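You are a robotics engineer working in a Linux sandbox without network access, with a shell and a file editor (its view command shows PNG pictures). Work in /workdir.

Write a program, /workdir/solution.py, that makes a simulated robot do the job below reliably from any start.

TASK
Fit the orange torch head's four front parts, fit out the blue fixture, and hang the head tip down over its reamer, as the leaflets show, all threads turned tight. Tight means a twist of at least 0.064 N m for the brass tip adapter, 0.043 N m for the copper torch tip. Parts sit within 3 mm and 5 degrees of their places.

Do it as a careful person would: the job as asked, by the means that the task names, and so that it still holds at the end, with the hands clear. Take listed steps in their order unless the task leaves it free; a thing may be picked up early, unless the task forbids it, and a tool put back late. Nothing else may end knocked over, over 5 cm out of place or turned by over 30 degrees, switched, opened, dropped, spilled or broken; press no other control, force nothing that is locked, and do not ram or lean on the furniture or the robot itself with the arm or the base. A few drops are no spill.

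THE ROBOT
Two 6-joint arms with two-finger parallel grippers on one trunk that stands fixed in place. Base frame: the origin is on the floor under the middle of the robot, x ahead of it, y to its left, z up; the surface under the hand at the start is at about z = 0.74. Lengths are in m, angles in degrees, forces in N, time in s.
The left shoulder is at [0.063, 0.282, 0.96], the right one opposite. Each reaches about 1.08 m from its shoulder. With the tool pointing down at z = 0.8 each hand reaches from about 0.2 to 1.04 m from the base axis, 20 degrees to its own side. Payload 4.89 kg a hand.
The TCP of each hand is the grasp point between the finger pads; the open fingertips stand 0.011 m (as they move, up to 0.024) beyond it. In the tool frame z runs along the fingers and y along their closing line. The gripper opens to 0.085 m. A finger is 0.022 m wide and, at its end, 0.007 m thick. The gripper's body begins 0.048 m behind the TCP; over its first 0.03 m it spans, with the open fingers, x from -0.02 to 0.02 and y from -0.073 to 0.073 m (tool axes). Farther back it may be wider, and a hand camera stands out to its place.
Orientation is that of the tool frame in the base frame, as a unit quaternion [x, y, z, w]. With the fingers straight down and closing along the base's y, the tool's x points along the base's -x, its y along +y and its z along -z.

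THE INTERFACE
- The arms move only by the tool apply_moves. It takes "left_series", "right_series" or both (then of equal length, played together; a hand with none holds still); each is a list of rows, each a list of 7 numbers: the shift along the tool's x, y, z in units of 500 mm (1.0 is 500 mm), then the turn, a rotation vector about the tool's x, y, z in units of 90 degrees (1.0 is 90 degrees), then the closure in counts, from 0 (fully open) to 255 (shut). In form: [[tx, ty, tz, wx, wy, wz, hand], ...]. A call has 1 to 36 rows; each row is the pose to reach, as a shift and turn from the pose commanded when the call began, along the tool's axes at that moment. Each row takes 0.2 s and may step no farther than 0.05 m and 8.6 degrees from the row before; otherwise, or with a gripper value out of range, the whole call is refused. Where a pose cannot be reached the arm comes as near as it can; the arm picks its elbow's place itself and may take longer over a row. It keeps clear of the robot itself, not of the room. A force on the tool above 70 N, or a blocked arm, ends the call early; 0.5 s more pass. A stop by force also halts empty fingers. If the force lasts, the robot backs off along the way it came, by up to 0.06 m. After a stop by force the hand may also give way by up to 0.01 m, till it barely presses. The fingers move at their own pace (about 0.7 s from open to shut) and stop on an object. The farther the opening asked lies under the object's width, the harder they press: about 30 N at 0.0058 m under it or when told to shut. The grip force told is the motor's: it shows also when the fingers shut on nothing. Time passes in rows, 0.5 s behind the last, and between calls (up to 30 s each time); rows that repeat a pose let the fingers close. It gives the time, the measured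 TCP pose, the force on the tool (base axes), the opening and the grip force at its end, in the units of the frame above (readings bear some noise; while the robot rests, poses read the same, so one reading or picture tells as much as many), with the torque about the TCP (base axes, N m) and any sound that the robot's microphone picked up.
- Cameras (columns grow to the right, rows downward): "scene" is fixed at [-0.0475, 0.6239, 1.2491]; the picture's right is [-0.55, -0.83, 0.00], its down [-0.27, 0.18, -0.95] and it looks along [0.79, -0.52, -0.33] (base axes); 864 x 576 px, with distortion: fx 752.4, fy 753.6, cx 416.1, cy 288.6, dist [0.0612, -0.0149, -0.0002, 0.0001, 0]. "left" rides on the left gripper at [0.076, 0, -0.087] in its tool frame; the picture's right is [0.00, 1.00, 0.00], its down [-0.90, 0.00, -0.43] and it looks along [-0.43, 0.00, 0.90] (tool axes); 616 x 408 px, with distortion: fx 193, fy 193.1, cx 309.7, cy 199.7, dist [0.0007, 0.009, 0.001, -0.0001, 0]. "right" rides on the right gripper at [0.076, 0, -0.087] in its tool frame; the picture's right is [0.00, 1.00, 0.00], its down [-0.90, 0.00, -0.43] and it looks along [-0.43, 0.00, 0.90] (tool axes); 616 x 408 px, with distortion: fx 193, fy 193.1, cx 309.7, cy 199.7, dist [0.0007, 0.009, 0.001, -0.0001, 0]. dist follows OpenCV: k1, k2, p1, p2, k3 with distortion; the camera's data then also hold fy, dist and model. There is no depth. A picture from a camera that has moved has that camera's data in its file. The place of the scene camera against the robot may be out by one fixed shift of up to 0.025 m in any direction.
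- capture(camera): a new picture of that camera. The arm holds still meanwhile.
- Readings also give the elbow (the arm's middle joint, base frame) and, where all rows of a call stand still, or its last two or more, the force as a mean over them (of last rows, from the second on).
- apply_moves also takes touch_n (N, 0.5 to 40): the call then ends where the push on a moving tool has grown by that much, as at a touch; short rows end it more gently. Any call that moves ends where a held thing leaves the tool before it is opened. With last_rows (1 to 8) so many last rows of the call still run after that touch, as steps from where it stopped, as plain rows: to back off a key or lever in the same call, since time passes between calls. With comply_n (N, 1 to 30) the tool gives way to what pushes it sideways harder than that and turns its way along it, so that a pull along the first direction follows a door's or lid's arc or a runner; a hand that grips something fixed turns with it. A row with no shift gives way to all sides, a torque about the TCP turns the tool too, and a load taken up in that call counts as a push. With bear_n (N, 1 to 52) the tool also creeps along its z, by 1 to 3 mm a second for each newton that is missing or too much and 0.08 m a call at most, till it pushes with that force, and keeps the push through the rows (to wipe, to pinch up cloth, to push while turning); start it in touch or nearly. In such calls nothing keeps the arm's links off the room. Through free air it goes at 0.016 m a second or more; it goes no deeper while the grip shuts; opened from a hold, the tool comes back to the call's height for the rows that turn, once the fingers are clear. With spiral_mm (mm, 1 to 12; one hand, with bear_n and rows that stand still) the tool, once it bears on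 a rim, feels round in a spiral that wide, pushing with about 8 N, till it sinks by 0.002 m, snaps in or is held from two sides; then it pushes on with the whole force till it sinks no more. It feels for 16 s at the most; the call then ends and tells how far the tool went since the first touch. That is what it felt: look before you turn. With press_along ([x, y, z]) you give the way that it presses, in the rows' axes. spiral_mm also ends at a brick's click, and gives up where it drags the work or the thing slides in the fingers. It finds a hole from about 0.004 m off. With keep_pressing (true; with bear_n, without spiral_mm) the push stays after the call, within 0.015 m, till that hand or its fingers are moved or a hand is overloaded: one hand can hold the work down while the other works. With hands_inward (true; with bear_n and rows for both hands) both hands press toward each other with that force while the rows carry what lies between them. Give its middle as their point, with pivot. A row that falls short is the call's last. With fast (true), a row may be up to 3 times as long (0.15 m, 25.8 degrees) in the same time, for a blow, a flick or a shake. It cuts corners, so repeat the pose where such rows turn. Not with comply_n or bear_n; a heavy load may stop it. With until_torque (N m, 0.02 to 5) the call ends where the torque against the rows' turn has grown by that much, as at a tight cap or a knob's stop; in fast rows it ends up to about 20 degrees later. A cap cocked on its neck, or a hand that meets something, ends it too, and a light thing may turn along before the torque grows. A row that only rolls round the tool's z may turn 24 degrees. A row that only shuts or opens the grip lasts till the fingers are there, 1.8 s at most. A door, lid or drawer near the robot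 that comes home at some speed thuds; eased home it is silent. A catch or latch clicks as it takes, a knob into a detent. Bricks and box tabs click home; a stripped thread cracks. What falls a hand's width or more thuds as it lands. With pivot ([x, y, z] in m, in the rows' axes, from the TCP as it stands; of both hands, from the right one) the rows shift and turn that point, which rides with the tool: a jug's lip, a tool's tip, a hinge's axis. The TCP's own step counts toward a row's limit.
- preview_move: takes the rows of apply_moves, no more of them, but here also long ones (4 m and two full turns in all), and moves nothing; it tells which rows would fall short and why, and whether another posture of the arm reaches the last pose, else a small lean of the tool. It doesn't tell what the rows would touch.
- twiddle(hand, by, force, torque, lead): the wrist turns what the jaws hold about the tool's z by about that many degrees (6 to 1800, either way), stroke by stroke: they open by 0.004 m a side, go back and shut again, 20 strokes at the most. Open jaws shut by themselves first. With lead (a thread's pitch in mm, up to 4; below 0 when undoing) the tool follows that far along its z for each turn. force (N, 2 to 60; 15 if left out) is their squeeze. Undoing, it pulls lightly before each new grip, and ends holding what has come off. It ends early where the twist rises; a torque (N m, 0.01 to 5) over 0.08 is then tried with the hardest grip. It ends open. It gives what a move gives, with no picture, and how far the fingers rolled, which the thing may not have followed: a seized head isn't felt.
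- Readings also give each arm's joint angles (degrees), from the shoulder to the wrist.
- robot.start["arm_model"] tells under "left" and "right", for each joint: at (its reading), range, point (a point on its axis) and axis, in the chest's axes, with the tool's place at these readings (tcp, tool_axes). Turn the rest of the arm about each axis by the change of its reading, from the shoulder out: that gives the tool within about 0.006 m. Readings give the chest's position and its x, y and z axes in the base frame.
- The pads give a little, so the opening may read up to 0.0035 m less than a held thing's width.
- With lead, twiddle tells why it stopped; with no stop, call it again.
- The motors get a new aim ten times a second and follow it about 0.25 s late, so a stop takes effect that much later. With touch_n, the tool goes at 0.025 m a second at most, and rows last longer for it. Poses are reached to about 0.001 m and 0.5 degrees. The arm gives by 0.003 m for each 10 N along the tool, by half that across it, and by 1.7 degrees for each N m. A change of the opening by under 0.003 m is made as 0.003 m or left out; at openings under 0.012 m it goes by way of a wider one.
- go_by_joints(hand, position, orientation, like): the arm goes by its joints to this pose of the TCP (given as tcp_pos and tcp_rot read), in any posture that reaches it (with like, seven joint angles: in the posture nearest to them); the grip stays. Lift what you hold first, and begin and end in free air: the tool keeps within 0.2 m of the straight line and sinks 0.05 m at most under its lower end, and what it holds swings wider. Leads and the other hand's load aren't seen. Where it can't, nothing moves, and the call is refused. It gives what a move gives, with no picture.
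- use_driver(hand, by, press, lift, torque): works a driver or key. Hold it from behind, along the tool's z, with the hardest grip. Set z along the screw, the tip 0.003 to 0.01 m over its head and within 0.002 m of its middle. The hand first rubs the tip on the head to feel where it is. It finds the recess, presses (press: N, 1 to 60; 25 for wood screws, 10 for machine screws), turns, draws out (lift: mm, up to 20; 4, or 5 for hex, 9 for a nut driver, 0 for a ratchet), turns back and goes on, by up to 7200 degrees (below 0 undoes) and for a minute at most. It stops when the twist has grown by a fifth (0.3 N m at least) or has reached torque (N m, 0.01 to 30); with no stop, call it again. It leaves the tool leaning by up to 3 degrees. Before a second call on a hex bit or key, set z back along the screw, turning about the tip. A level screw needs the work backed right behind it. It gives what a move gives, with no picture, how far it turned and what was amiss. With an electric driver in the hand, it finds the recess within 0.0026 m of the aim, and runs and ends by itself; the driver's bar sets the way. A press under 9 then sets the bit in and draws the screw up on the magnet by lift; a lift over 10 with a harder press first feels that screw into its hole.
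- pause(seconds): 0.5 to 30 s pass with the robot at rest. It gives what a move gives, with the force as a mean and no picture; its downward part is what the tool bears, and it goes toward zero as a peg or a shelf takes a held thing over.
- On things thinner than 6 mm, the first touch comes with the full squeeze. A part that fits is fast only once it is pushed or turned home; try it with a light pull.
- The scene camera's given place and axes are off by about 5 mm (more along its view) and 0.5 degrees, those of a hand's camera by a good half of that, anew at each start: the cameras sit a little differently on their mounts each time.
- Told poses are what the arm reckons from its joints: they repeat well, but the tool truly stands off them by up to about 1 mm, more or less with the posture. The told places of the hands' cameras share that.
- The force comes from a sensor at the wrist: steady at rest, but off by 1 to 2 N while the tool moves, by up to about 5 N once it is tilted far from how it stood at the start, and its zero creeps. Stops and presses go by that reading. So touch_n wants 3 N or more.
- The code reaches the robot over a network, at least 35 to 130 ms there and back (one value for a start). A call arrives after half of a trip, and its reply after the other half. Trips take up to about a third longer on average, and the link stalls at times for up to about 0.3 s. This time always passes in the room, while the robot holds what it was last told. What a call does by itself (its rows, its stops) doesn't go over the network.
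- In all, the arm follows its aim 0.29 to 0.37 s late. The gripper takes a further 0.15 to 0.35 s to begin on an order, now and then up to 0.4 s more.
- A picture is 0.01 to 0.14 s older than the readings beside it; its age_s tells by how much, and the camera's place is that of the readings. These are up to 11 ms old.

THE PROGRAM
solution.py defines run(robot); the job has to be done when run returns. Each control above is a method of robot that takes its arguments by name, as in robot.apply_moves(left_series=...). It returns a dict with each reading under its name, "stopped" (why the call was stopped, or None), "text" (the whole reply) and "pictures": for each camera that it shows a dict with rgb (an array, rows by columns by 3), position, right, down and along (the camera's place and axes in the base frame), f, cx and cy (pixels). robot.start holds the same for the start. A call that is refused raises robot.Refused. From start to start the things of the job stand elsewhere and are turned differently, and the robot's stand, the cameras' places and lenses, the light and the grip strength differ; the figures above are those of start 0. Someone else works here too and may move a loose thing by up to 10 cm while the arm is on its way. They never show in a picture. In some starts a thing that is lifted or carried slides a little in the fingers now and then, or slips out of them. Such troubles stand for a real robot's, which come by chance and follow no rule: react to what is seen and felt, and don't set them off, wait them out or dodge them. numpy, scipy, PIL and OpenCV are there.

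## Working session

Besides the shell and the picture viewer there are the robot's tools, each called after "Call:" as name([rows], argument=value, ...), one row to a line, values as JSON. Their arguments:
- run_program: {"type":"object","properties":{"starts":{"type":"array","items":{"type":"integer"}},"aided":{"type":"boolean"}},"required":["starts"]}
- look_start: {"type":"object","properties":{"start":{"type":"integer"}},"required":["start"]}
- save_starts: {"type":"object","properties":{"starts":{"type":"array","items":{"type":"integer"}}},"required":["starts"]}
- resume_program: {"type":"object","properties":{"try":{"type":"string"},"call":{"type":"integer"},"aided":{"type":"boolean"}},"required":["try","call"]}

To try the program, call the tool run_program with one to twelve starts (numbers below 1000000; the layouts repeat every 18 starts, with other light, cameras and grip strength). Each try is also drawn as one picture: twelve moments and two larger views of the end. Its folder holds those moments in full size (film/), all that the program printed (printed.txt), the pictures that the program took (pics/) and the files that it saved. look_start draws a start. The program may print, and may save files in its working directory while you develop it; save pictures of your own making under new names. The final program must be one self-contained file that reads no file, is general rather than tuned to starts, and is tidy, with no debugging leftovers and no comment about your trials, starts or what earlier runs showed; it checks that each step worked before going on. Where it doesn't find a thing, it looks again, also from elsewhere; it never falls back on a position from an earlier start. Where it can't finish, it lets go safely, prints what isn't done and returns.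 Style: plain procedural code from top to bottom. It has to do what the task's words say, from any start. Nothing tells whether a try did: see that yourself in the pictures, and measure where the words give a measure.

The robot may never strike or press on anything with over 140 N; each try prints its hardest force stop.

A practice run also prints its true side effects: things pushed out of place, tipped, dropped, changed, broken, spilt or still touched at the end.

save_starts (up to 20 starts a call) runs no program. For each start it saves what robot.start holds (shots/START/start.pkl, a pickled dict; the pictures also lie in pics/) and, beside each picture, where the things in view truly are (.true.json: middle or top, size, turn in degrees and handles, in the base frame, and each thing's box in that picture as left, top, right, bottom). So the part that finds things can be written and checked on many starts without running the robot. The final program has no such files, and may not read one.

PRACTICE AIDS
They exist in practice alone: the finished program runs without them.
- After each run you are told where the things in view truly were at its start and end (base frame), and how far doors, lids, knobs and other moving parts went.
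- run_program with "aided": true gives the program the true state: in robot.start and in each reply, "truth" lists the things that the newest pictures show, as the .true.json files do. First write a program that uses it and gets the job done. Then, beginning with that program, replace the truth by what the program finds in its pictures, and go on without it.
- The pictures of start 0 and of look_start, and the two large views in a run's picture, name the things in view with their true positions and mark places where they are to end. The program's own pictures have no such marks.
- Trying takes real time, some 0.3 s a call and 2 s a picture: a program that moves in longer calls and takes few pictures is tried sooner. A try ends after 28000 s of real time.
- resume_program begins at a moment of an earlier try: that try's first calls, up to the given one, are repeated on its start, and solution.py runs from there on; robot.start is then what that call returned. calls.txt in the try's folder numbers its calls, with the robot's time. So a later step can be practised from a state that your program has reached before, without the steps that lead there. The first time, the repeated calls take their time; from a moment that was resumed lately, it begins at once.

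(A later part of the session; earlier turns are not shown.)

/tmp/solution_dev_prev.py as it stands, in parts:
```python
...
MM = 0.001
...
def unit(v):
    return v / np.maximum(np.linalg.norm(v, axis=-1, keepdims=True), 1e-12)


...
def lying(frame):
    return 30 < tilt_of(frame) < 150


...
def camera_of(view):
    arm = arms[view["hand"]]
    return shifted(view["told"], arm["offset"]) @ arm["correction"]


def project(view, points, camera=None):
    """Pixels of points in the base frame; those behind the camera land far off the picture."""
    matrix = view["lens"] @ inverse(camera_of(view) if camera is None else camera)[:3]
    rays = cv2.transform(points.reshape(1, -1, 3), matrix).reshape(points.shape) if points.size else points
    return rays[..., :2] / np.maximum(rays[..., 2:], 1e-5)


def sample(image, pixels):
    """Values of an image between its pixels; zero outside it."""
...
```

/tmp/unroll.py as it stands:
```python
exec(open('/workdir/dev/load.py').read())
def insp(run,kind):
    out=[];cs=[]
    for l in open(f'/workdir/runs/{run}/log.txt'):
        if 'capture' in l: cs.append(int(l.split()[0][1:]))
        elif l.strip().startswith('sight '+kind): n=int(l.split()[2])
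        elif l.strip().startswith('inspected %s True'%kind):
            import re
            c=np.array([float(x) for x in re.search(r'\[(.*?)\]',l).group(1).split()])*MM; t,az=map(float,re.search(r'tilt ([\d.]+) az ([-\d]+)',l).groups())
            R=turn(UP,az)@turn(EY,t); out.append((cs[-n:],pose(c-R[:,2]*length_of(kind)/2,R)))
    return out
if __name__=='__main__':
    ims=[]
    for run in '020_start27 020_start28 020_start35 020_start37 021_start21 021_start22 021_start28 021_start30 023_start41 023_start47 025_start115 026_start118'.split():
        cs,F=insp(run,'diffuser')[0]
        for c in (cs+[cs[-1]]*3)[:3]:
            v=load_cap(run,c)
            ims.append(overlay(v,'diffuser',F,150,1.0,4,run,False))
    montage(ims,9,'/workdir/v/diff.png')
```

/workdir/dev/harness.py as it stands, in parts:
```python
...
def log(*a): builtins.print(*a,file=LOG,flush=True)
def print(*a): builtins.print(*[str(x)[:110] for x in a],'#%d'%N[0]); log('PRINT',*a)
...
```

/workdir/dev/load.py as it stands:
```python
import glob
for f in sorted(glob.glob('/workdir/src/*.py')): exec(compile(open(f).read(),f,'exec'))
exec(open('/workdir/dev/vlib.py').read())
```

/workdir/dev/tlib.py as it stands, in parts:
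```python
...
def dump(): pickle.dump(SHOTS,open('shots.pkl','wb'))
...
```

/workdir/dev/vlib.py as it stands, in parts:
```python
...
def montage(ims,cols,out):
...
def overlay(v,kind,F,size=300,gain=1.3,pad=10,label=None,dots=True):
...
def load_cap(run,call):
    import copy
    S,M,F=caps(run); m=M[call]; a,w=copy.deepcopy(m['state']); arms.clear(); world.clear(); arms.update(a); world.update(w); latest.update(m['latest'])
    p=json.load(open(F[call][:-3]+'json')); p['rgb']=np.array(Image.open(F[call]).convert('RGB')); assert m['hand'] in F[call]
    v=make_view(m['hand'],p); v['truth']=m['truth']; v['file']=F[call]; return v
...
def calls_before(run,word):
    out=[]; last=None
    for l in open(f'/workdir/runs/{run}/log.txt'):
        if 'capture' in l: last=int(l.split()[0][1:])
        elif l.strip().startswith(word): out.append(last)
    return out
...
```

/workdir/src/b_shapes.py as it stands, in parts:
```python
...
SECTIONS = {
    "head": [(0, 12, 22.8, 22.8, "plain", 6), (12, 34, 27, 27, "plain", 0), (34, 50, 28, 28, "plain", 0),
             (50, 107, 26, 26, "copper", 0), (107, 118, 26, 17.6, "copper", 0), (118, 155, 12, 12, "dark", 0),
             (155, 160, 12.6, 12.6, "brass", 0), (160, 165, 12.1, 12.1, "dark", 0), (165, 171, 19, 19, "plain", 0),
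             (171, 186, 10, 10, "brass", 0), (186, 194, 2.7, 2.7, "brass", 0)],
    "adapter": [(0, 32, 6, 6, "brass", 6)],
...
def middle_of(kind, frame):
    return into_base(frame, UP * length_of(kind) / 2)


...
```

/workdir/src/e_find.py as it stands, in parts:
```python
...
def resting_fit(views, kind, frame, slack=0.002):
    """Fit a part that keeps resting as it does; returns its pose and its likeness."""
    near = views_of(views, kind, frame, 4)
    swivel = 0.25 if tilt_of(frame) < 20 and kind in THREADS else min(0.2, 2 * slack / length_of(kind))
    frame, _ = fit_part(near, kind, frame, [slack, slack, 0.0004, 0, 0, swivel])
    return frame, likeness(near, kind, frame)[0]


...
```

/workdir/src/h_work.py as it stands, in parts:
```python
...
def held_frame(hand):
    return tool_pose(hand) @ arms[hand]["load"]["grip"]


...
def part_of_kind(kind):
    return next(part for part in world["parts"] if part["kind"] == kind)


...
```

```bash
cd /workdir; grep -E 'tip|twiddle' runs/032_start128/log.txt | sed -e "s/'force': 20, //; s/, 'lead': 1.0//" | cut -c1-190 | head -120
```

```text
  sight tip 20 0.22 [810.1 150.  744.9] tilt 90.0 az -79; 0.02 [782.  224.3 766.6] tilt 0.0 az -87
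  sight tip 3 0.26 [810.1 149.9 744.8] tilt 90.0 az 104; 0.03 [778.8 225.2 766.7] tilt 0.0 az -94
  inspected tip True [810.1 149.9 744.8] tilt 90.0 az 104
   #66 t209 twiddle{'by': 300, 'torque': 0.11} l n0 [0.7243, 0.0346, 0.9794] F[-0.3, 0.4, 0.2] w19.2 g0 fingers rolled: 300.0 | strokes: 3
   #74 t283 twiddle{'by': 900, 'torque': 0.11} l n0 [0.7259, 0.0335, 0.9771] F[-0.2, 0.6, 0.0] w19.2 g0 fingers rolled: 780.0 | strokes: 7 | stopped: the twist at the wrist rose to the torqu
   #75 t295 twiddle{'by': 900, 'torque': 0.11} l n0 [0.726, 0.0336, 0.9771] F[0.2, 0.5, -0.1] w19.2 g0 fingers rolled: 0.0 | strokes: 2 | stopped: the twist at the wrist rose to the torque a
MARK tip 102 real 524
  grasp tip lay left cost 11.9 room 0.02 [  8.  -14.5  21.1] lean 0.0 side 90.0
  pregrasp tip like 0.24 moved [0.8 0.6 0. ] [810.9 150.5 744.8] tilt 90.0 az 104
  inhand tip [  6.7 -14.5  20.9] lean -52.8 side 89.5 -> [  6.2 -14.6  20.8] lean 81.4 side 88.0 shares 0.27 0.57 [537.3  49.1 775.4] tilt 89.7 az 108
MARK tip 116 real 561
  grasp tip stand left cost 8.4 room 0.02 [-4.5  0.  34.8] lean -45.0 side -0.0
  pregrasp tip like 0.49 moved [-2.3 -1.7  0.1] [532.7  47.7 744.8] tilt 89.7 az 111
  inhand tip [-4.7  0.1 34.3] lean -45.0 side 0.0 -> [-4.9 -0.1 34.3] lean -45.1 side 0.0 shares 0.54 0.59 [550.6  79.7 783.7] tilt 0.1 az -84
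MARK tip 129 real 597
  grasp tip seat left cost 0.3 room 0.02 [-0.  0. 35.] lean 0.0 side 0.0
  pregrasp tip like 0.39 moved [ 0.3 -0.7  0. ] [550.2  79.  754.5] tilt 0.0 az 119
  inhand tip [-0.8  0.1 35. ] lean -0.3 side -0.0 -> [-0.9  0.2 34.7] lean -0.4 side -0.0 shares 0.64 0.70 [ 724.8   34.  1019.3] tilt 0.4 az -177
  seat tip [0.4 0.3 0. ] share 0.61
  peck tip [ 0.1 -0.2  2.9]
   #144 t469 twiddle{'by': 300, 'torque': 0.075} l n0 [0.7248, 0.034, 1.005] F[-0.5, 0.6, -0.1] w15.2 g0 fingers rolled: 300.0 | strokes: 3
  seated tip share 0.60 [-0.  -0.1  3.4] [725.3  34.3 984.9] tilt 0.8 az 18
   #152 t544 twiddle{'by': 900, 'torque': 0.075} l n0 [0.7248, 0.0341, 1.0061] F[-0.4, 1.0, -0.2] w15.5 g0 fingers rolled: 900.0 | strokes: 7
   #153 t606 twiddle{'by': 900, 'torque': 0.075} l n0 [0.7243, 0.0345, 1.0062] F[-0.1, 0.5, -0.2] w15.5 g0 fingers rolled: 900.0 | strokes: 7
PRINT tip: it did not take on its seat
MARK tip 155 real 795
  grasp tip seat left cost 3.0 room 0.02 [ 0.   0.  40.5] lean 0.0 side -0.0
  pregrasp tip like 0.36 moved [-0.2  0.1 -0. ] [725.   34.4 981.5] tilt 0.8 az 19
  inhand tip [-0.8  0.2 40.4] lean 0.2 side -0.0 -> [-0.9  0.3 40.3] lean 0.2 side -0.0 shares 0.53 0.67 [ 725.3   34.7 1019.4] tilt 0.3 az 53
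  seat tip [0.4 0.5 0. ] share 0.58
  peck tip [ 0.5  0.  -0.4]
   #167 t651 twiddle{'by': 300, 'torque': 0.075} l n0 [0.7247, 0.0351, 1.0067] F[-0.3, 0.3, -0.4] w15.5 g0 fingers rolled: 300.0 | strokes: 3
  seated tip share 0.57 [ 0.7 -0.6 -0.4] [725.6  33.5 981.1] tilt 0.9 az -122
   #175 t725 twiddle{'by': 900, 'torque': 0.075} l n0 [0.725, 0.0338, 1.0005] F[-0.3, 0.6, -0.4] w15.2 g0 fingers rolled: 900.0 | strokes: 7
   #176 t788 twiddle{'by': 900, 'torque': 0.075} l n0 [0.7249, 0.0344, 1.0012] F[0.1, 0.2, -0.2] w15.2 g0 fingers rolled: 900.0 | strokes: 7
PRINT tip: it did not take on its seat
MARK tip 178 real 998
  grasp tip seat left cost 3.1 room 0.02 [ 0.   0.  40.5] lean -0.0 side -0.0
  pregrasp tip like 0.43 moved [-0.6  0.9 -0.1] [725.1  34.4 981. ] tilt 0.9 az -118
  inhand tip [-1.9  0.1 40.9] lean 0.2 side -0.0 -> [-1.9  0.2 41.1] lean 0.2 side -0.0 shares 0.54 0.70 [ 725.8   34.2 1018.5] tilt 0.3 az 32
  seat tip [0.1 0.6 0. ] share 0.65
  peck tip [-0.  -0.  -1.2]
   #193 t836 twiddle{'by': 300, 'torque': 0.075} l n0 [0.723, 0.0355, 1.0069] F[-0.3, 0.3, -0.4] w15.2 g0 fingers rolled: 300.0 | strokes: 3
  seated tip share 0.46 [-2.7 -1.1 -1.1] [722.1  33.1 980.4] tilt 1.0 az -166
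   #207 t929 twiddle{'by': 900, 'torque': 0.075} l n0 [0.7225, 0.0328, 1.0016] F[0.0, -0.1, -0.6] w15.2 g0 fingers rolled: 900.0 | strokes: 7
   #208 t991 twiddle{'by': 900, 'torque': 0.075} l n0 [0.7247, 0.032, 1.0027] F[-0.6, -0.4, -0.4] w15.2 g0 fingers rolled: 900.0 | strokes: 7
PRINT tip: it did not take on its seat
MARK tip 210 real 1278
  grasp tip seat left cost 3.1 room 0.02 [ 0.   0.  40.5] lean 0.0 side 0.0
  pregrasp tip like 0.18 moved [1.8 0.6 0.1] [723.9  33.7 980.5] tilt 1.0 az -169
  inhand tip [-0.2 -0.  40.1] lean 0.1 side 0.0 -> [-0.2  0.1 31.8] lean 0.3 side -0.0 shares 0.13 0.60 [ 725.4   34.7 1026.8] tilt 0.1 az 46
  seat tip [0.3 0.2 0. ] share 0.61
PRINT tip: it has moved too far in the fingers
  inhand tip [-0.2  0.1 31.8] lean 0.3 side -0.0 -> [-0.2  0.4 31.7] lean 0.3 side -0.0 shares 0.54 0.58 [ 725.    34.8 1054. ] tilt 0.1 az 26
  inhand tip [-0.2  0.4 31.7] lean 0.3 side -0.0 -> [-0.1  0.6 31.6] lean 0.3 side -0.0 shares 0.59 0.59 [534.4  49.6 785.1] tilt 0.2 az 23
MARK tip 228 real 1326
  grasp tip seat left cost 0.2 room 0.02 [ 0. -0. 35.] lean 0.0 side 0.0
  pregrasp tip like 0.42 moved [ 0.9 -1.1  0. ] [536.3  48.6 754.5] tilt 0.0 az -119
  inhand tip [ 0.6  0.1 34.7] lean 0.1 side -0.0 -> [ 0.6  0.1 34.7] lean 0.0 side -0.0 shares 0.66 0.70 [ 725.6   34.3 1018.5] tilt 0.2 az 49
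  seat tip [0.4 0.3 0. ] share 0.60
  peck tip [ 0.1 -0.3  3. ]
   #243 t1065 twiddle{'by': 300, 'torque': 0.075} l n0 [0.7255, 0.0351, 1.0057] F[-0.3, -0.3, -0.6] w15.5 g0 fingers rolled: 300.0 | strokes: 3
  seated tip share 0.62 [2.5 0.9 4.2] [727.5  35.3 985.7] tilt 0.4 az 130
   #254 t1143 twiddle{'by': 900, 'torque': 0.075} l n0 [0.7271, 0.0351, 1.0068] F[-0.2, -0.2, -0.9] w15.5 g0 fingers rolled: 900.0 | strokes: 7
   #255 t1204 twiddle{'by': 900, 'torque': 0.075} l n0 [0.7255, 0.0343, 1.0074] F[0.1, -0.3, -0.5] w15.5 g0 fingers rolled: 900.0 | strokes: 7
PRINT tip: it did not take on its seat
MARK tip 257 real 1558
  grasp tip seat left cost 3.0 room 0.02 [ 0.  -0.  40.5] lean 0.0 side 0.0
  pregrasp tip like 0.35 moved [ 0.  -1.3  0.1] [727.5  34.  981.6] tilt 0.4 az 135
  inhand tip [-1.   0.2 40.6] lean -0.3 side -0.0 -> [-1.1  0.3 40.1] lean -0.3 side -0.0 shares 0.62 0.65 [ 725.2   33.9 1018.7] tilt 0.6 az -131
  seat tip [0.4 0.5 0. ] share 0.61
  peck tip [0.2 0.4 4. ]
   #269 t1248 twiddle{'by': 300, 'torque': 0.075} l n0 [0.7247, 0.0353, 1.0113] F[-0.4, -0.6, -0.9] w15.5 g0 fingers rolled: 300.0 | strokes: 3
  seated tip share 0.48 [-0.9  1.6  4.1] [724.3  35.9 985.6] tilt 0.4 az 39
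   #280 t1325 twiddle{'by': 900, 'torque': 0.075} l n0 [0.7246, 0.0345, 1.0065] F[0.2, -0.2, -0.3] w15.2 g0 fingers rolled: 900.0 | strokes: 7
   #281 t1386 twiddle{'by': 900, 'torque': 0.075} l n0 [0.725, 0.0343, 1.0063] F[0.1, 0.1, -0.6] w15.5 g0 fingers rolled: 900.0 | strokes: 7
PRINT tip: it did not take on its seat
MARK tip 283 real 1780
  grasp tip seat left cost 3.0 room 0.02 [ 0.  -0.  40.5] lean 0.0 side 0.0
  pregrasp tip like 0.33 moved [ 0.5 -0.6  0.1] [724.8  35.3 981.6] tilt 0.4 az 41
  inhand tip [ 0.7  0.  40.5] lean 0.4 side -0.0 -> [ 0.3  0.1 35.6] lean -0.0 side -0.0 shares 0.13 0.63 [ 725.1   34.7 1022.7] tilt 0.2 az -99
  seat tip [0.4 0.5 0. ] share 0.62
  peck tip [ 0.6 -0.9  4.2]
   #295 t1428 twiddle{'by': 300, 'torque': 0.075} l n0 [0.7263, 0.0348, 1.0075] F[-0.2, 0.3, 0.0] w15.5 g0 fingers rolled: 300.0 | strokes: 3
  seated tip share 0.61 [3. 1. 5.] [728.   35.4 986.5] tilt 0.4 az 126
   #303 t1502 twiddle{'by': 900, 'torque': 0.075} l n0 [0.7272, 0.0346, 1.0085] F[0.5, 0.2, -0.3] w15.5 g0 fingers rolled: 900.0 | strokes: 7
   #304 t1564 twiddle{'by': 900, 'torque': 0.075} l n0 [0.7272, 0.0349, 1.0094] F[0.0, 0.4, -0.2] w15.5 g0 fingers rolled: 900.0 | strokes: 7
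PRINT tip: it did not take on its seat
MARK tip 306 real 1997
  grasp tip seat left cost 3.0 room 0.02 [ 0.  -0.  40.5] lean 0.0 side 0.0
  pregrasp tip like 0.34 moved [ 1.5 -1.   0.2] [729.5  34.3 981.7] tilt 0.4 az 131
  inhand tip [-1.9  0.  40.6] lean 0.2 side -0.0 -> [-1.5  0.2 43.9] lean 0.7 side -0.0 shares 0.30 0.52 [ 725.8   35.1 1015. ] tilt 0.4 az 8
  seat tip [0.4 0.8 0. ] share 0.58
  peck tip [-0.3 -0.3  0.4]
   #319 t1609 twiddle{'by': 300, 'torque': 0.075} l n0 [0.7225, 0.035, 1.0078] F[0.2, 0.2, -0.1] w0.0 g28 heard: thud | fingers rolled: 160.0 | strokes: 2 | stopped: the grip shut on nothing
PRINT tip: the tip is not on its seat
MARK tip 330 real 2068
  sight tip 3 0.34 [520.9  -4.  744.7] tilt 90.0 az -165; 0.00 [780.3 224.2 766.5] tilt 0.0 az -93
  sight tip 3 0.26 [522.5  -3.7 744.5] tilt 90.0 az -159; 0.01 [780.6 224.5 766.9] tilt 0.0 az -94
  inspected tip True [522.5  -3.7 744.5] tilt 90.0 az 21
  grasp tip stand right cost 9.1 room 0.02 [ 9.6  0.  32.4] lean 60.0 side -0.0
  pregrasp tip like 0.20 moved [0.1 0.1 0. ] [522.6  -3.7 744.5] tilt 90.0 az 20
  inhand tip [10.4  0.  32.7] lean 59.8 side -0.0 -> [10.6 -0.1 32.8] lean 59.8 side 0.0 shares 0.87 0.88 [534.8  49.4 784. ] tilt 0.1 az -48
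MARK tip 359 real 2149
  grasp tip seat left cost 0.7 room 0.02 [ 0.  0. 35.] lean 0.0 side -0.0
  pregrasp tip like 0.37 moved [ 0.1 -1.1  0. ] [535.4  48.8 754.5] tilt 0.0 az -58
  inhand tip [-0.9  0.  34.5] lean -0.2 side -0.0 -> [-1.   0.2 33.4] lean -0.4 side -0.0 shares 0.56 0.76 [ 725.6   36.  1019.4] tilt 0.4 az 126
  seat tip [0.5 0.8 0. ] share 0.60
  peck tip [-0.4 -0.5  4.8]
   #373 t1753 twiddle{'by': 300, 'torque': 0.075} l n0 [0.7252, 0.0335, 1.0045] F[0.4, 0.1, -0.5] w15.2 g0 fingers rolled: 300.0 | strokes: 3
  seated tip share 0.62 [-0.4  0.1  4.1] [724.7  34.5 985.6] tilt 0.7 az 63
   #384 t1828 twiddle{'by': 900, 'torque': 0.075} l n0 [0.7249, 0.0343, 1.0038] F[0.1, -0.1, -0.6] w15.5 g0 fingers rolled: 774.0 | strokes: 7 | stopped: the twist at the wrist rose to the t
   #385 t1839 twiddle{'by': 900, 'torque': 0.075} l n0 [0.725, 0.0344, 1.0037] F[0.0, -0.3, -0.2] w15.5 g0 fingers rolled: 1.0 | strokes: 2 | stopped: the twist at the wrist rose to the torq
  seated tip share 0.67 [-0.   0.   0.1] [725.1  34.5 981.6] tilt 0.7 az 55
```

```bash
cd /workdir; grep -H 'inspected tip' runs/0[123]*/log.txt | grep -v 'tilt 0.0' | cut -c1-150; cat > /tmp/t3.py <<'EOF'
__name__='x'
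exec(open('/tmp/unroll.py').read())
run='032_start128'; ims=[]
for cs,F in insp(run,'tip'):
    for c in cs:
        v=load_cap(run,c); ims.append(overlay(v,'tip',F,220,1.3,6,str(c)))
for c in sorted(calls_before(run,'pregrasp tip')[:3]+calls_before(run,'inhand tip')[:3])+sorted(calls_before(run,'pregrasp tip')[-2:]+calls_before(run,'inhand tip')[-2:]):
    v=load_cap(run,c); p=part_of_kind('tip'); F=p['frame'] if p['frame'] is not None else held_frame(p['hand'])
    ims.append(overlay(v,'tip',F,220,1.3,6,str(c)))
montage(ims,6,'/workdir/v/t.png')
EOF
python3 /tmp/t3.py
```

```text
runs/017_start2/log.txt:  inspected tip True [809.6 150.2 744.8] tilt 90.0 az -79 ERR [-0.4 -0.8 -0.2] true tilt 90
runs/018_start15/log.txt:  inspected tip True [711.8 234.6 744.7] tilt 90.0 az 15 ERR [ 0.8 -0.4 -0.3] true tilt 90
runs/018_start15/log.txt:  inspected tip True [711.6 235.  744.8] tilt 90.0 az 11 ERR [ 0.6 -0.  -0.2] true tilt 90
runs/018_start15/log.txt:  inspected tip True [489.5  16.2 744.7] tilt 90.0 az 57 ERR [ 0.5  0.2 -0.3] true tilt 90
runs/019_start2/log.txt:  inspected tip True [810.  150.1 744.8] tilt 90.0 az -76 ERR [-0.  -0.9 -0.2] true tilt 90
runs/020_start20/log.txt:  inspected tip True [809.3 150.2 744.7] tilt 90.0 az -79 ERR [-0.7  0.2 -0.3] true tilt 90
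runs/020_start28/log.txt:  inspected tip True [754.7 551.4 745.1] tilt 90.0 az 145 ERR [0.7 0.4 0.1] true tilt 90
runs/020_start34/log.txt:  inspected tip True [786.1 228.9 762.9] tilt 90.0 az -106 ERR [ 0.1 -0.1 -1.1] true tilt 90
runs/020_start37/log.txt:  inspected tip True [727.4 332.1 763. ] tilt 90.0 az -89 ERR [-0.6  1.1 -1. ] true tilt 90
runs/021_start21/log.txt:  inspected tip True [888.2 348.3 744.7] tilt 90.0 az -78 ERR [ 0.2 -0.7 -0.3] true tilt 90
runs/021_start21/log.txt:  inspected tip True [551.2  32.5 744.5] tilt 90.0 az -102 ERR [-0.8 -0.5 -0.5] true tilt 90
runs/021_start21/log.txt:  inspected tip True [552.4  34.7 744.6] tilt 90.0 az -98 ERR [ 0.4 -0.3 -0.4] true tilt 90
runs/021_start21/log.txt:  inspected tip True [486.4  98.2 744.7] tilt 90.0 az -29 ERR [ 0.4  0.2 -0.3] true tilt 90
runs/021_start28/log.txt:  inspected tip True [662.1 416.2 745. ] tilt 90.0 az -177 ERR [ 0.1  0.2 -0. ] true tilt 90
runs/021_start29/log.txt:  inspected tip True [806.9 287.  744.7] tilt 90.0 az -136 ERR [-0.1 -0.  -0.3] true tilt 90
runs/021_start29/log.txt:  inspected tip True [806.6 286.9 744.9] tilt 90.0 az -137 ERR [-0.4 -0.1 -0.1] true tilt 90
runs/021_start29/log.txt:  inspected tip True [806.9 287.1 744.6] tilt 90.0 az -136 ERR [-0.1  0.1 -0.4] true tilt 90
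runs/021_start29/log.txt:  inspected tip True [807.1 286.6 744.5] tilt 90.0 az -136 ERR [ 0.1 -0.4 -0.5] true tilt 90
runs/021_start29/log.txt:  inspected tip True [806.9 286.8 744.5] tilt 90.0 az -136 ERR [-0.1 -0.2 -0.5] true tilt 90
runs/021_start29/log.txt:  inspected tip True [806.9 286.8 744.5] tilt 90.0 az -137 ERR [-0.1 -0.2 -0.5] true tilt 90
runs/021_start29/log.txt:  inspected tip True [807.2 286.8 744.5] tilt 90.0 az -136 ERR [ 0.2 -0.2 -0.5] true tilt 90
runs/021_start29/log.txt:  inspected tip True [806.8 286.9 744.7] tilt 90.0 az -136 ERR [-0.2 -0.1 -0.3] true tilt 90
runs/021_start29/log.txt:  inspected tip True [806.9 286.8 744.6] tilt 90.0 az -136 ERR [-0.1 -0.2 -0.4] true tilt 90
runs/021_start31/log.txt:  inspected tip True [693.  406.8 744.7] tilt 90.0 az -152 ERR [-0.  -0.2 -0.3] true tilt 90
runs/021_start31/log.txt:  inspected tip True [697.5 408.9 744.7] tilt 90.0 az -154 ERR [-0.5 -0.1 -0.3] true tilt 90
runs/021_start31/log.txt:  inspected tip True [698.1 408.3 744.8] tilt 90.0 az -156 ERR [-0.9 -0.7 -0.2] true tilt 90
runs/021_start31/log.txt:  inspected tip True [699.6 411.4 744.6] tilt 90.0 az -147 ERR [-0.4  0.4 -0.4] true tilt 90
runs/021_start31/log.txt:  inspected tip True [700.8 413.7 744.4] tilt 90.0 az -139 ERR [-0.2 -0.3 -0.6] true tilt 90
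runs/021_start31/log.txt:  inspected tip True [700.6 414.4 744.6] tilt 90.0 az -139 ERR [-0.4  0.4 -0.4] true tilt 90
runs/021_start31/log.txt:  inspected tip True [700.5 415.1 744.9] tilt 90.0 az -139 ERR [-0.5  0.1 -0.1] true tilt 90
runs/021_start31/log.txt:  inspected tip True [701.1 414.8 744.6] tilt 90.0 az -138 ERR [-0.9 -0.2 -0.4] true tilt 90
runs/021_start31/log.txt:  inspected tip True [700.8 415.6 744.7] tilt 90.0 az -136 ERR [-0.2 -0.4 -0.3] true tilt 90
runs/022_start105/log.txt:  inspected tip True [711.4 234.1 745. ] tilt 90.0 az 16
runs/023_start40/log.txt:  inspected tip True [626.2 334.8 763.1] tilt 90.0 az 108 ERR [-0.8 -0.2 -0.9] true tilt 90
runs/025_start110/log.txt:  inspected tip True [809.3 150.6 744.6] tilt 90.0 az -81
runs/026_start123/log.txt:  inspected tip True [711.8 233.4 744.9] tilt 90.0 az 15
runs/032_start128/log.txt:  inspected tip True [810.1 149.9 744.8] tilt 90.0 az 104
runs/032_start128/log.txt:  inspected tip True [522.5  -3.7 744.5] tilt 90.0 az 21
(1320, 660)
```

View /workdir/v/t.png

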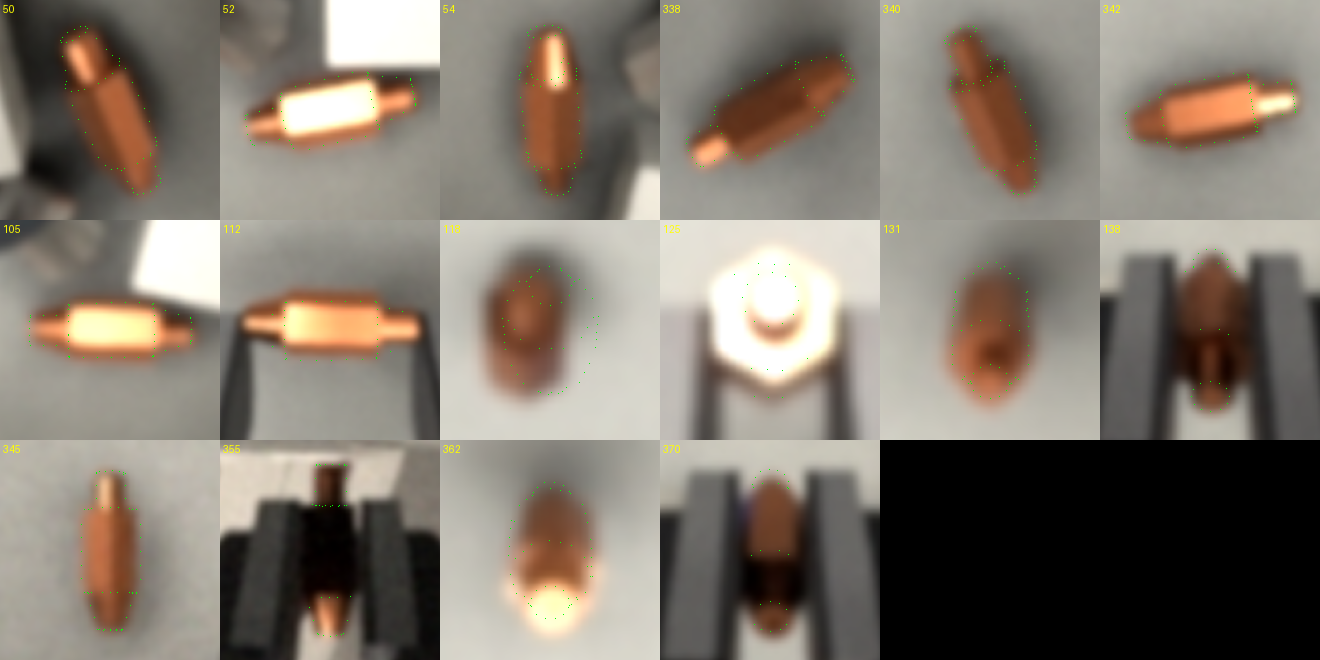

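```bash
cd /workdir; cat > /tmp/t4.py <<'EOF'
__name__='x'
exec(open('/tmp/unroll.py').read())
data=[]
for d in sorted(glob.glob('/workdir/runs/0[123]*/log.txt')):
    run=d.split('/')[-2]
    try: items=insp(run,'tip')
    except Exception as e: continue
    for k,(cs,F) in enumerate(items):
        if not lying(F) or (run in('021_start29','021_start31') and k%3): continue
        try: vs=[load_cap(run,c) for c in cs]
        except Exception as e: print(run,e); continue
        F=resting_fit(vs,'tip',F,0.0005)[0]
        heights, across = np.arange(-5, 34.1, 0.25), np.arange(-8, 8.1, 0.25); S=[]
        for view in vs:
            sideways = unit(np.cross(F[:3, 2], camera_of(view)[:3, 3] - F[:3, 3]))
            points = F[:3, 3] + (heights[:, None, None] * F[:3, 2] + across[:, None] * sideways) * MM
            S.append((sample(view["smooth"], project(view, points)), F[:3,2]@unit(camera_of(view)[:3,3]-middle_of('tip',F))))
        data.append((run,S))
pickle.dump(data,open('/tmp/tips.pkl','wb'))
ims=[]
for i,(run,S) in enumerate(data):
    im=Image.fromarray(np.clip(np.hstack([s for s,_ in (S+S+S)[:3]])*1.2,0,255).astype(np.uint8)); ImageDraw.Draw(im).text((2,2),'%d %s'%(i,run),fill=(255,255,0)); ims.append(im)
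montage(ims,7,'/workdir/v/t.png')
EOF
python3 /tmp/t4.py
```

```text
(1365, 628)
```

View /workdir/v/t.png

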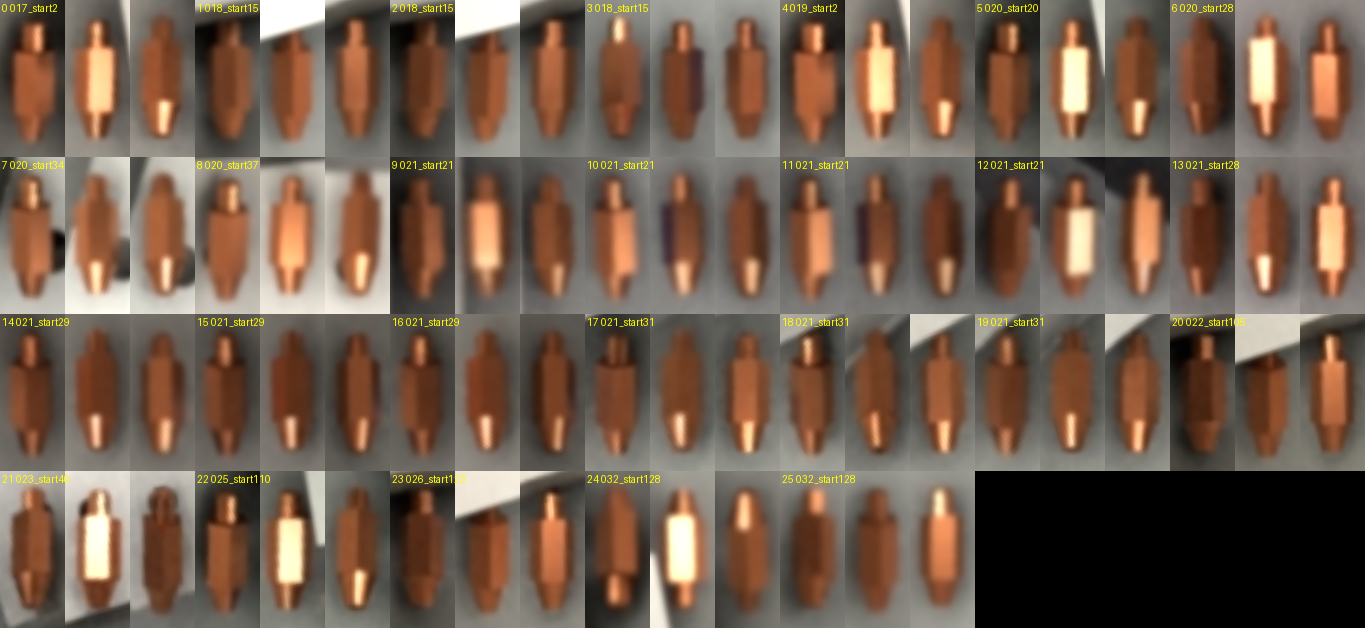

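```bash
cd /workdir; cat > /tmp/t5.py <<'EOF'
exec(open('/workdir/dev/load.py').read())
data=pickle.load(open('/tmp/tips.pkl','rb'))
heights=np.arange(-5,34.1,.25)
knots = np.array([(z, radius * (1 + 0.015 * flats)) for z0, z1, r0, r1, _, flats in SECTIONS["tip"] for z, radius in ((z0, r0), (z1, r1))])
profile = np.float32(ndimage.gaussian_filter1d(np.interp(heights[10:-10], *knots.T, 0, 0), 3))
def prof(c):
    h=heights[10:-10]; r=np.interp(h,*knots.T,0,0); k=abs(c)/np.sqrt(1-c*c)+1e-3
    return np.float32(ndimage.gaussian_filter1d(np.sqrt(np.maximum(r[None]**2-((h[:,None]-h[None])/k)**2,0)).max(1),3))
def fill(t): return np.minimum(np.maximum.accumulate(t,1),np.maximum.accumulate(t[:,::-1],1)[:,::-1])
def tint(s): return np.log(s+10)@[1,0,-1]
def clipd(t,lo,hi):
    a,b=np.percentile(t,[25,90]); return np.clip((t-a)/(b-a),lo,hi)
V={'old':lambda s:tint(s),'fill':lambda s:fill(tint(s)),'fill.1-.6':lambda s:clipd(fill(tint(s)),.1,.6),'fill.2-.5':lambda s:clipd(fill(tint(s)),.2,.5),'fill.3-.7':lambda s:clipd(fill(tint(s)),.3,.7),'fill.15-.4':lambda s:clipd(fill(tint(s)),.15,.4)}
for name,f in V.items():
  for obl in (0,1):
    R=[];P=[]
    for i,(run,S) in enumerate(data):
        votes=np.zeros(2); ls=[]
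        for s,c in S:
            w=np.float32(f(s[::-1] if i==24 else s).sum(1)); p=prof(c) if obl else profile
            v=np.array([1/(1.003-cv2.matchTemplate(w,m,cv2.TM_CCOEFF_NORMED).max()) for m in(p,p[::-1].copy())]); votes+=v; ls.append(np.log(v[0]/v[1]))
        R.append(np.log(votes[0]/votes[1])); P+=ls
    R=np.array(R);P=np.array(P); print('%-12s obl%d sets mean %.2f sd %.2f z %.1f min %.2f (#%d) #24 %.2f | views wrong %d/%d z %.1f'%(name,obl,R.mean(),R.std(),R.mean()/R.std(),R.min(),R.argmin(),R[24],(P<0).sum(),len(P),P.mean()/P.std()))
EOF
python3 /tmp/t5.py
```

```text
old          obl0 sets mean 0.55 sd 0.35 z 1.6 min -0.04 (#24) #24 -0.04 | views wrong 26/78 z 0.8
old          obl1 sets mean 0.57 sd 0.34 z 1.7 min -0.04 (#24) #24 -0.04 | views wrong 17/78 z 1.0
fill         obl0 sets mean 0.67 sd 0.30 z 2.2 min -0.04 (#24) #24 -0.04 | views wrong 13/78 z 1.2
fill         obl1 sets mean 0.65 sd 0.29 z 2.2 min -0.04 (#24) #24 -0.04 | views wrong 8/78 z 1.3
fill.1-.6    obl0 sets mean 0.80 sd 0.25 z 3.2 min 0.35 (#2) #24 0.37 | views wrong 7/78 z 1.5
fill.1-.6    obl1 sets mean 0.85 sd 0.24 z 3.6 min 0.38 (#24) #24 0.38 | views wrong 3/78 z 1.8
fill.2-.5    obl0 sets mean 0.75 sd 0.24 z 3.1 min 0.32 (#2) #24 0.35 | views wrong 7/78 z 1.5
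fill.2-.5    obl1 sets mean 0.79 sd 0.22 z 3.6 min 0.37 (#24) #24 0.37 | views wrong 3/78 z 1.7
fill.3-.7    obl0 sets mean 0.86 sd 0.25 z 3.5 min 0.28 (#24) #24 0.28 | views wrong 6/78 z 1.6
fill.3-.7    obl1 sets mean 0.74 sd 0.22 z 3.4 min 0.26 (#24) #24 0.26 | views wrong 5/78 z 1.6
fill.15-.4   obl0 sets mean 0.61 sd 0.22 z 2.8 min 0.20 (#2) #24 0.31 | views wrong 7/78 z 1.4
fill.15-.4   obl1 sets mean 0.74 sd 0.26 z 2.9 min 0.28 (#2) #24 0.30 | views wrong 2/78 z 1.7
```

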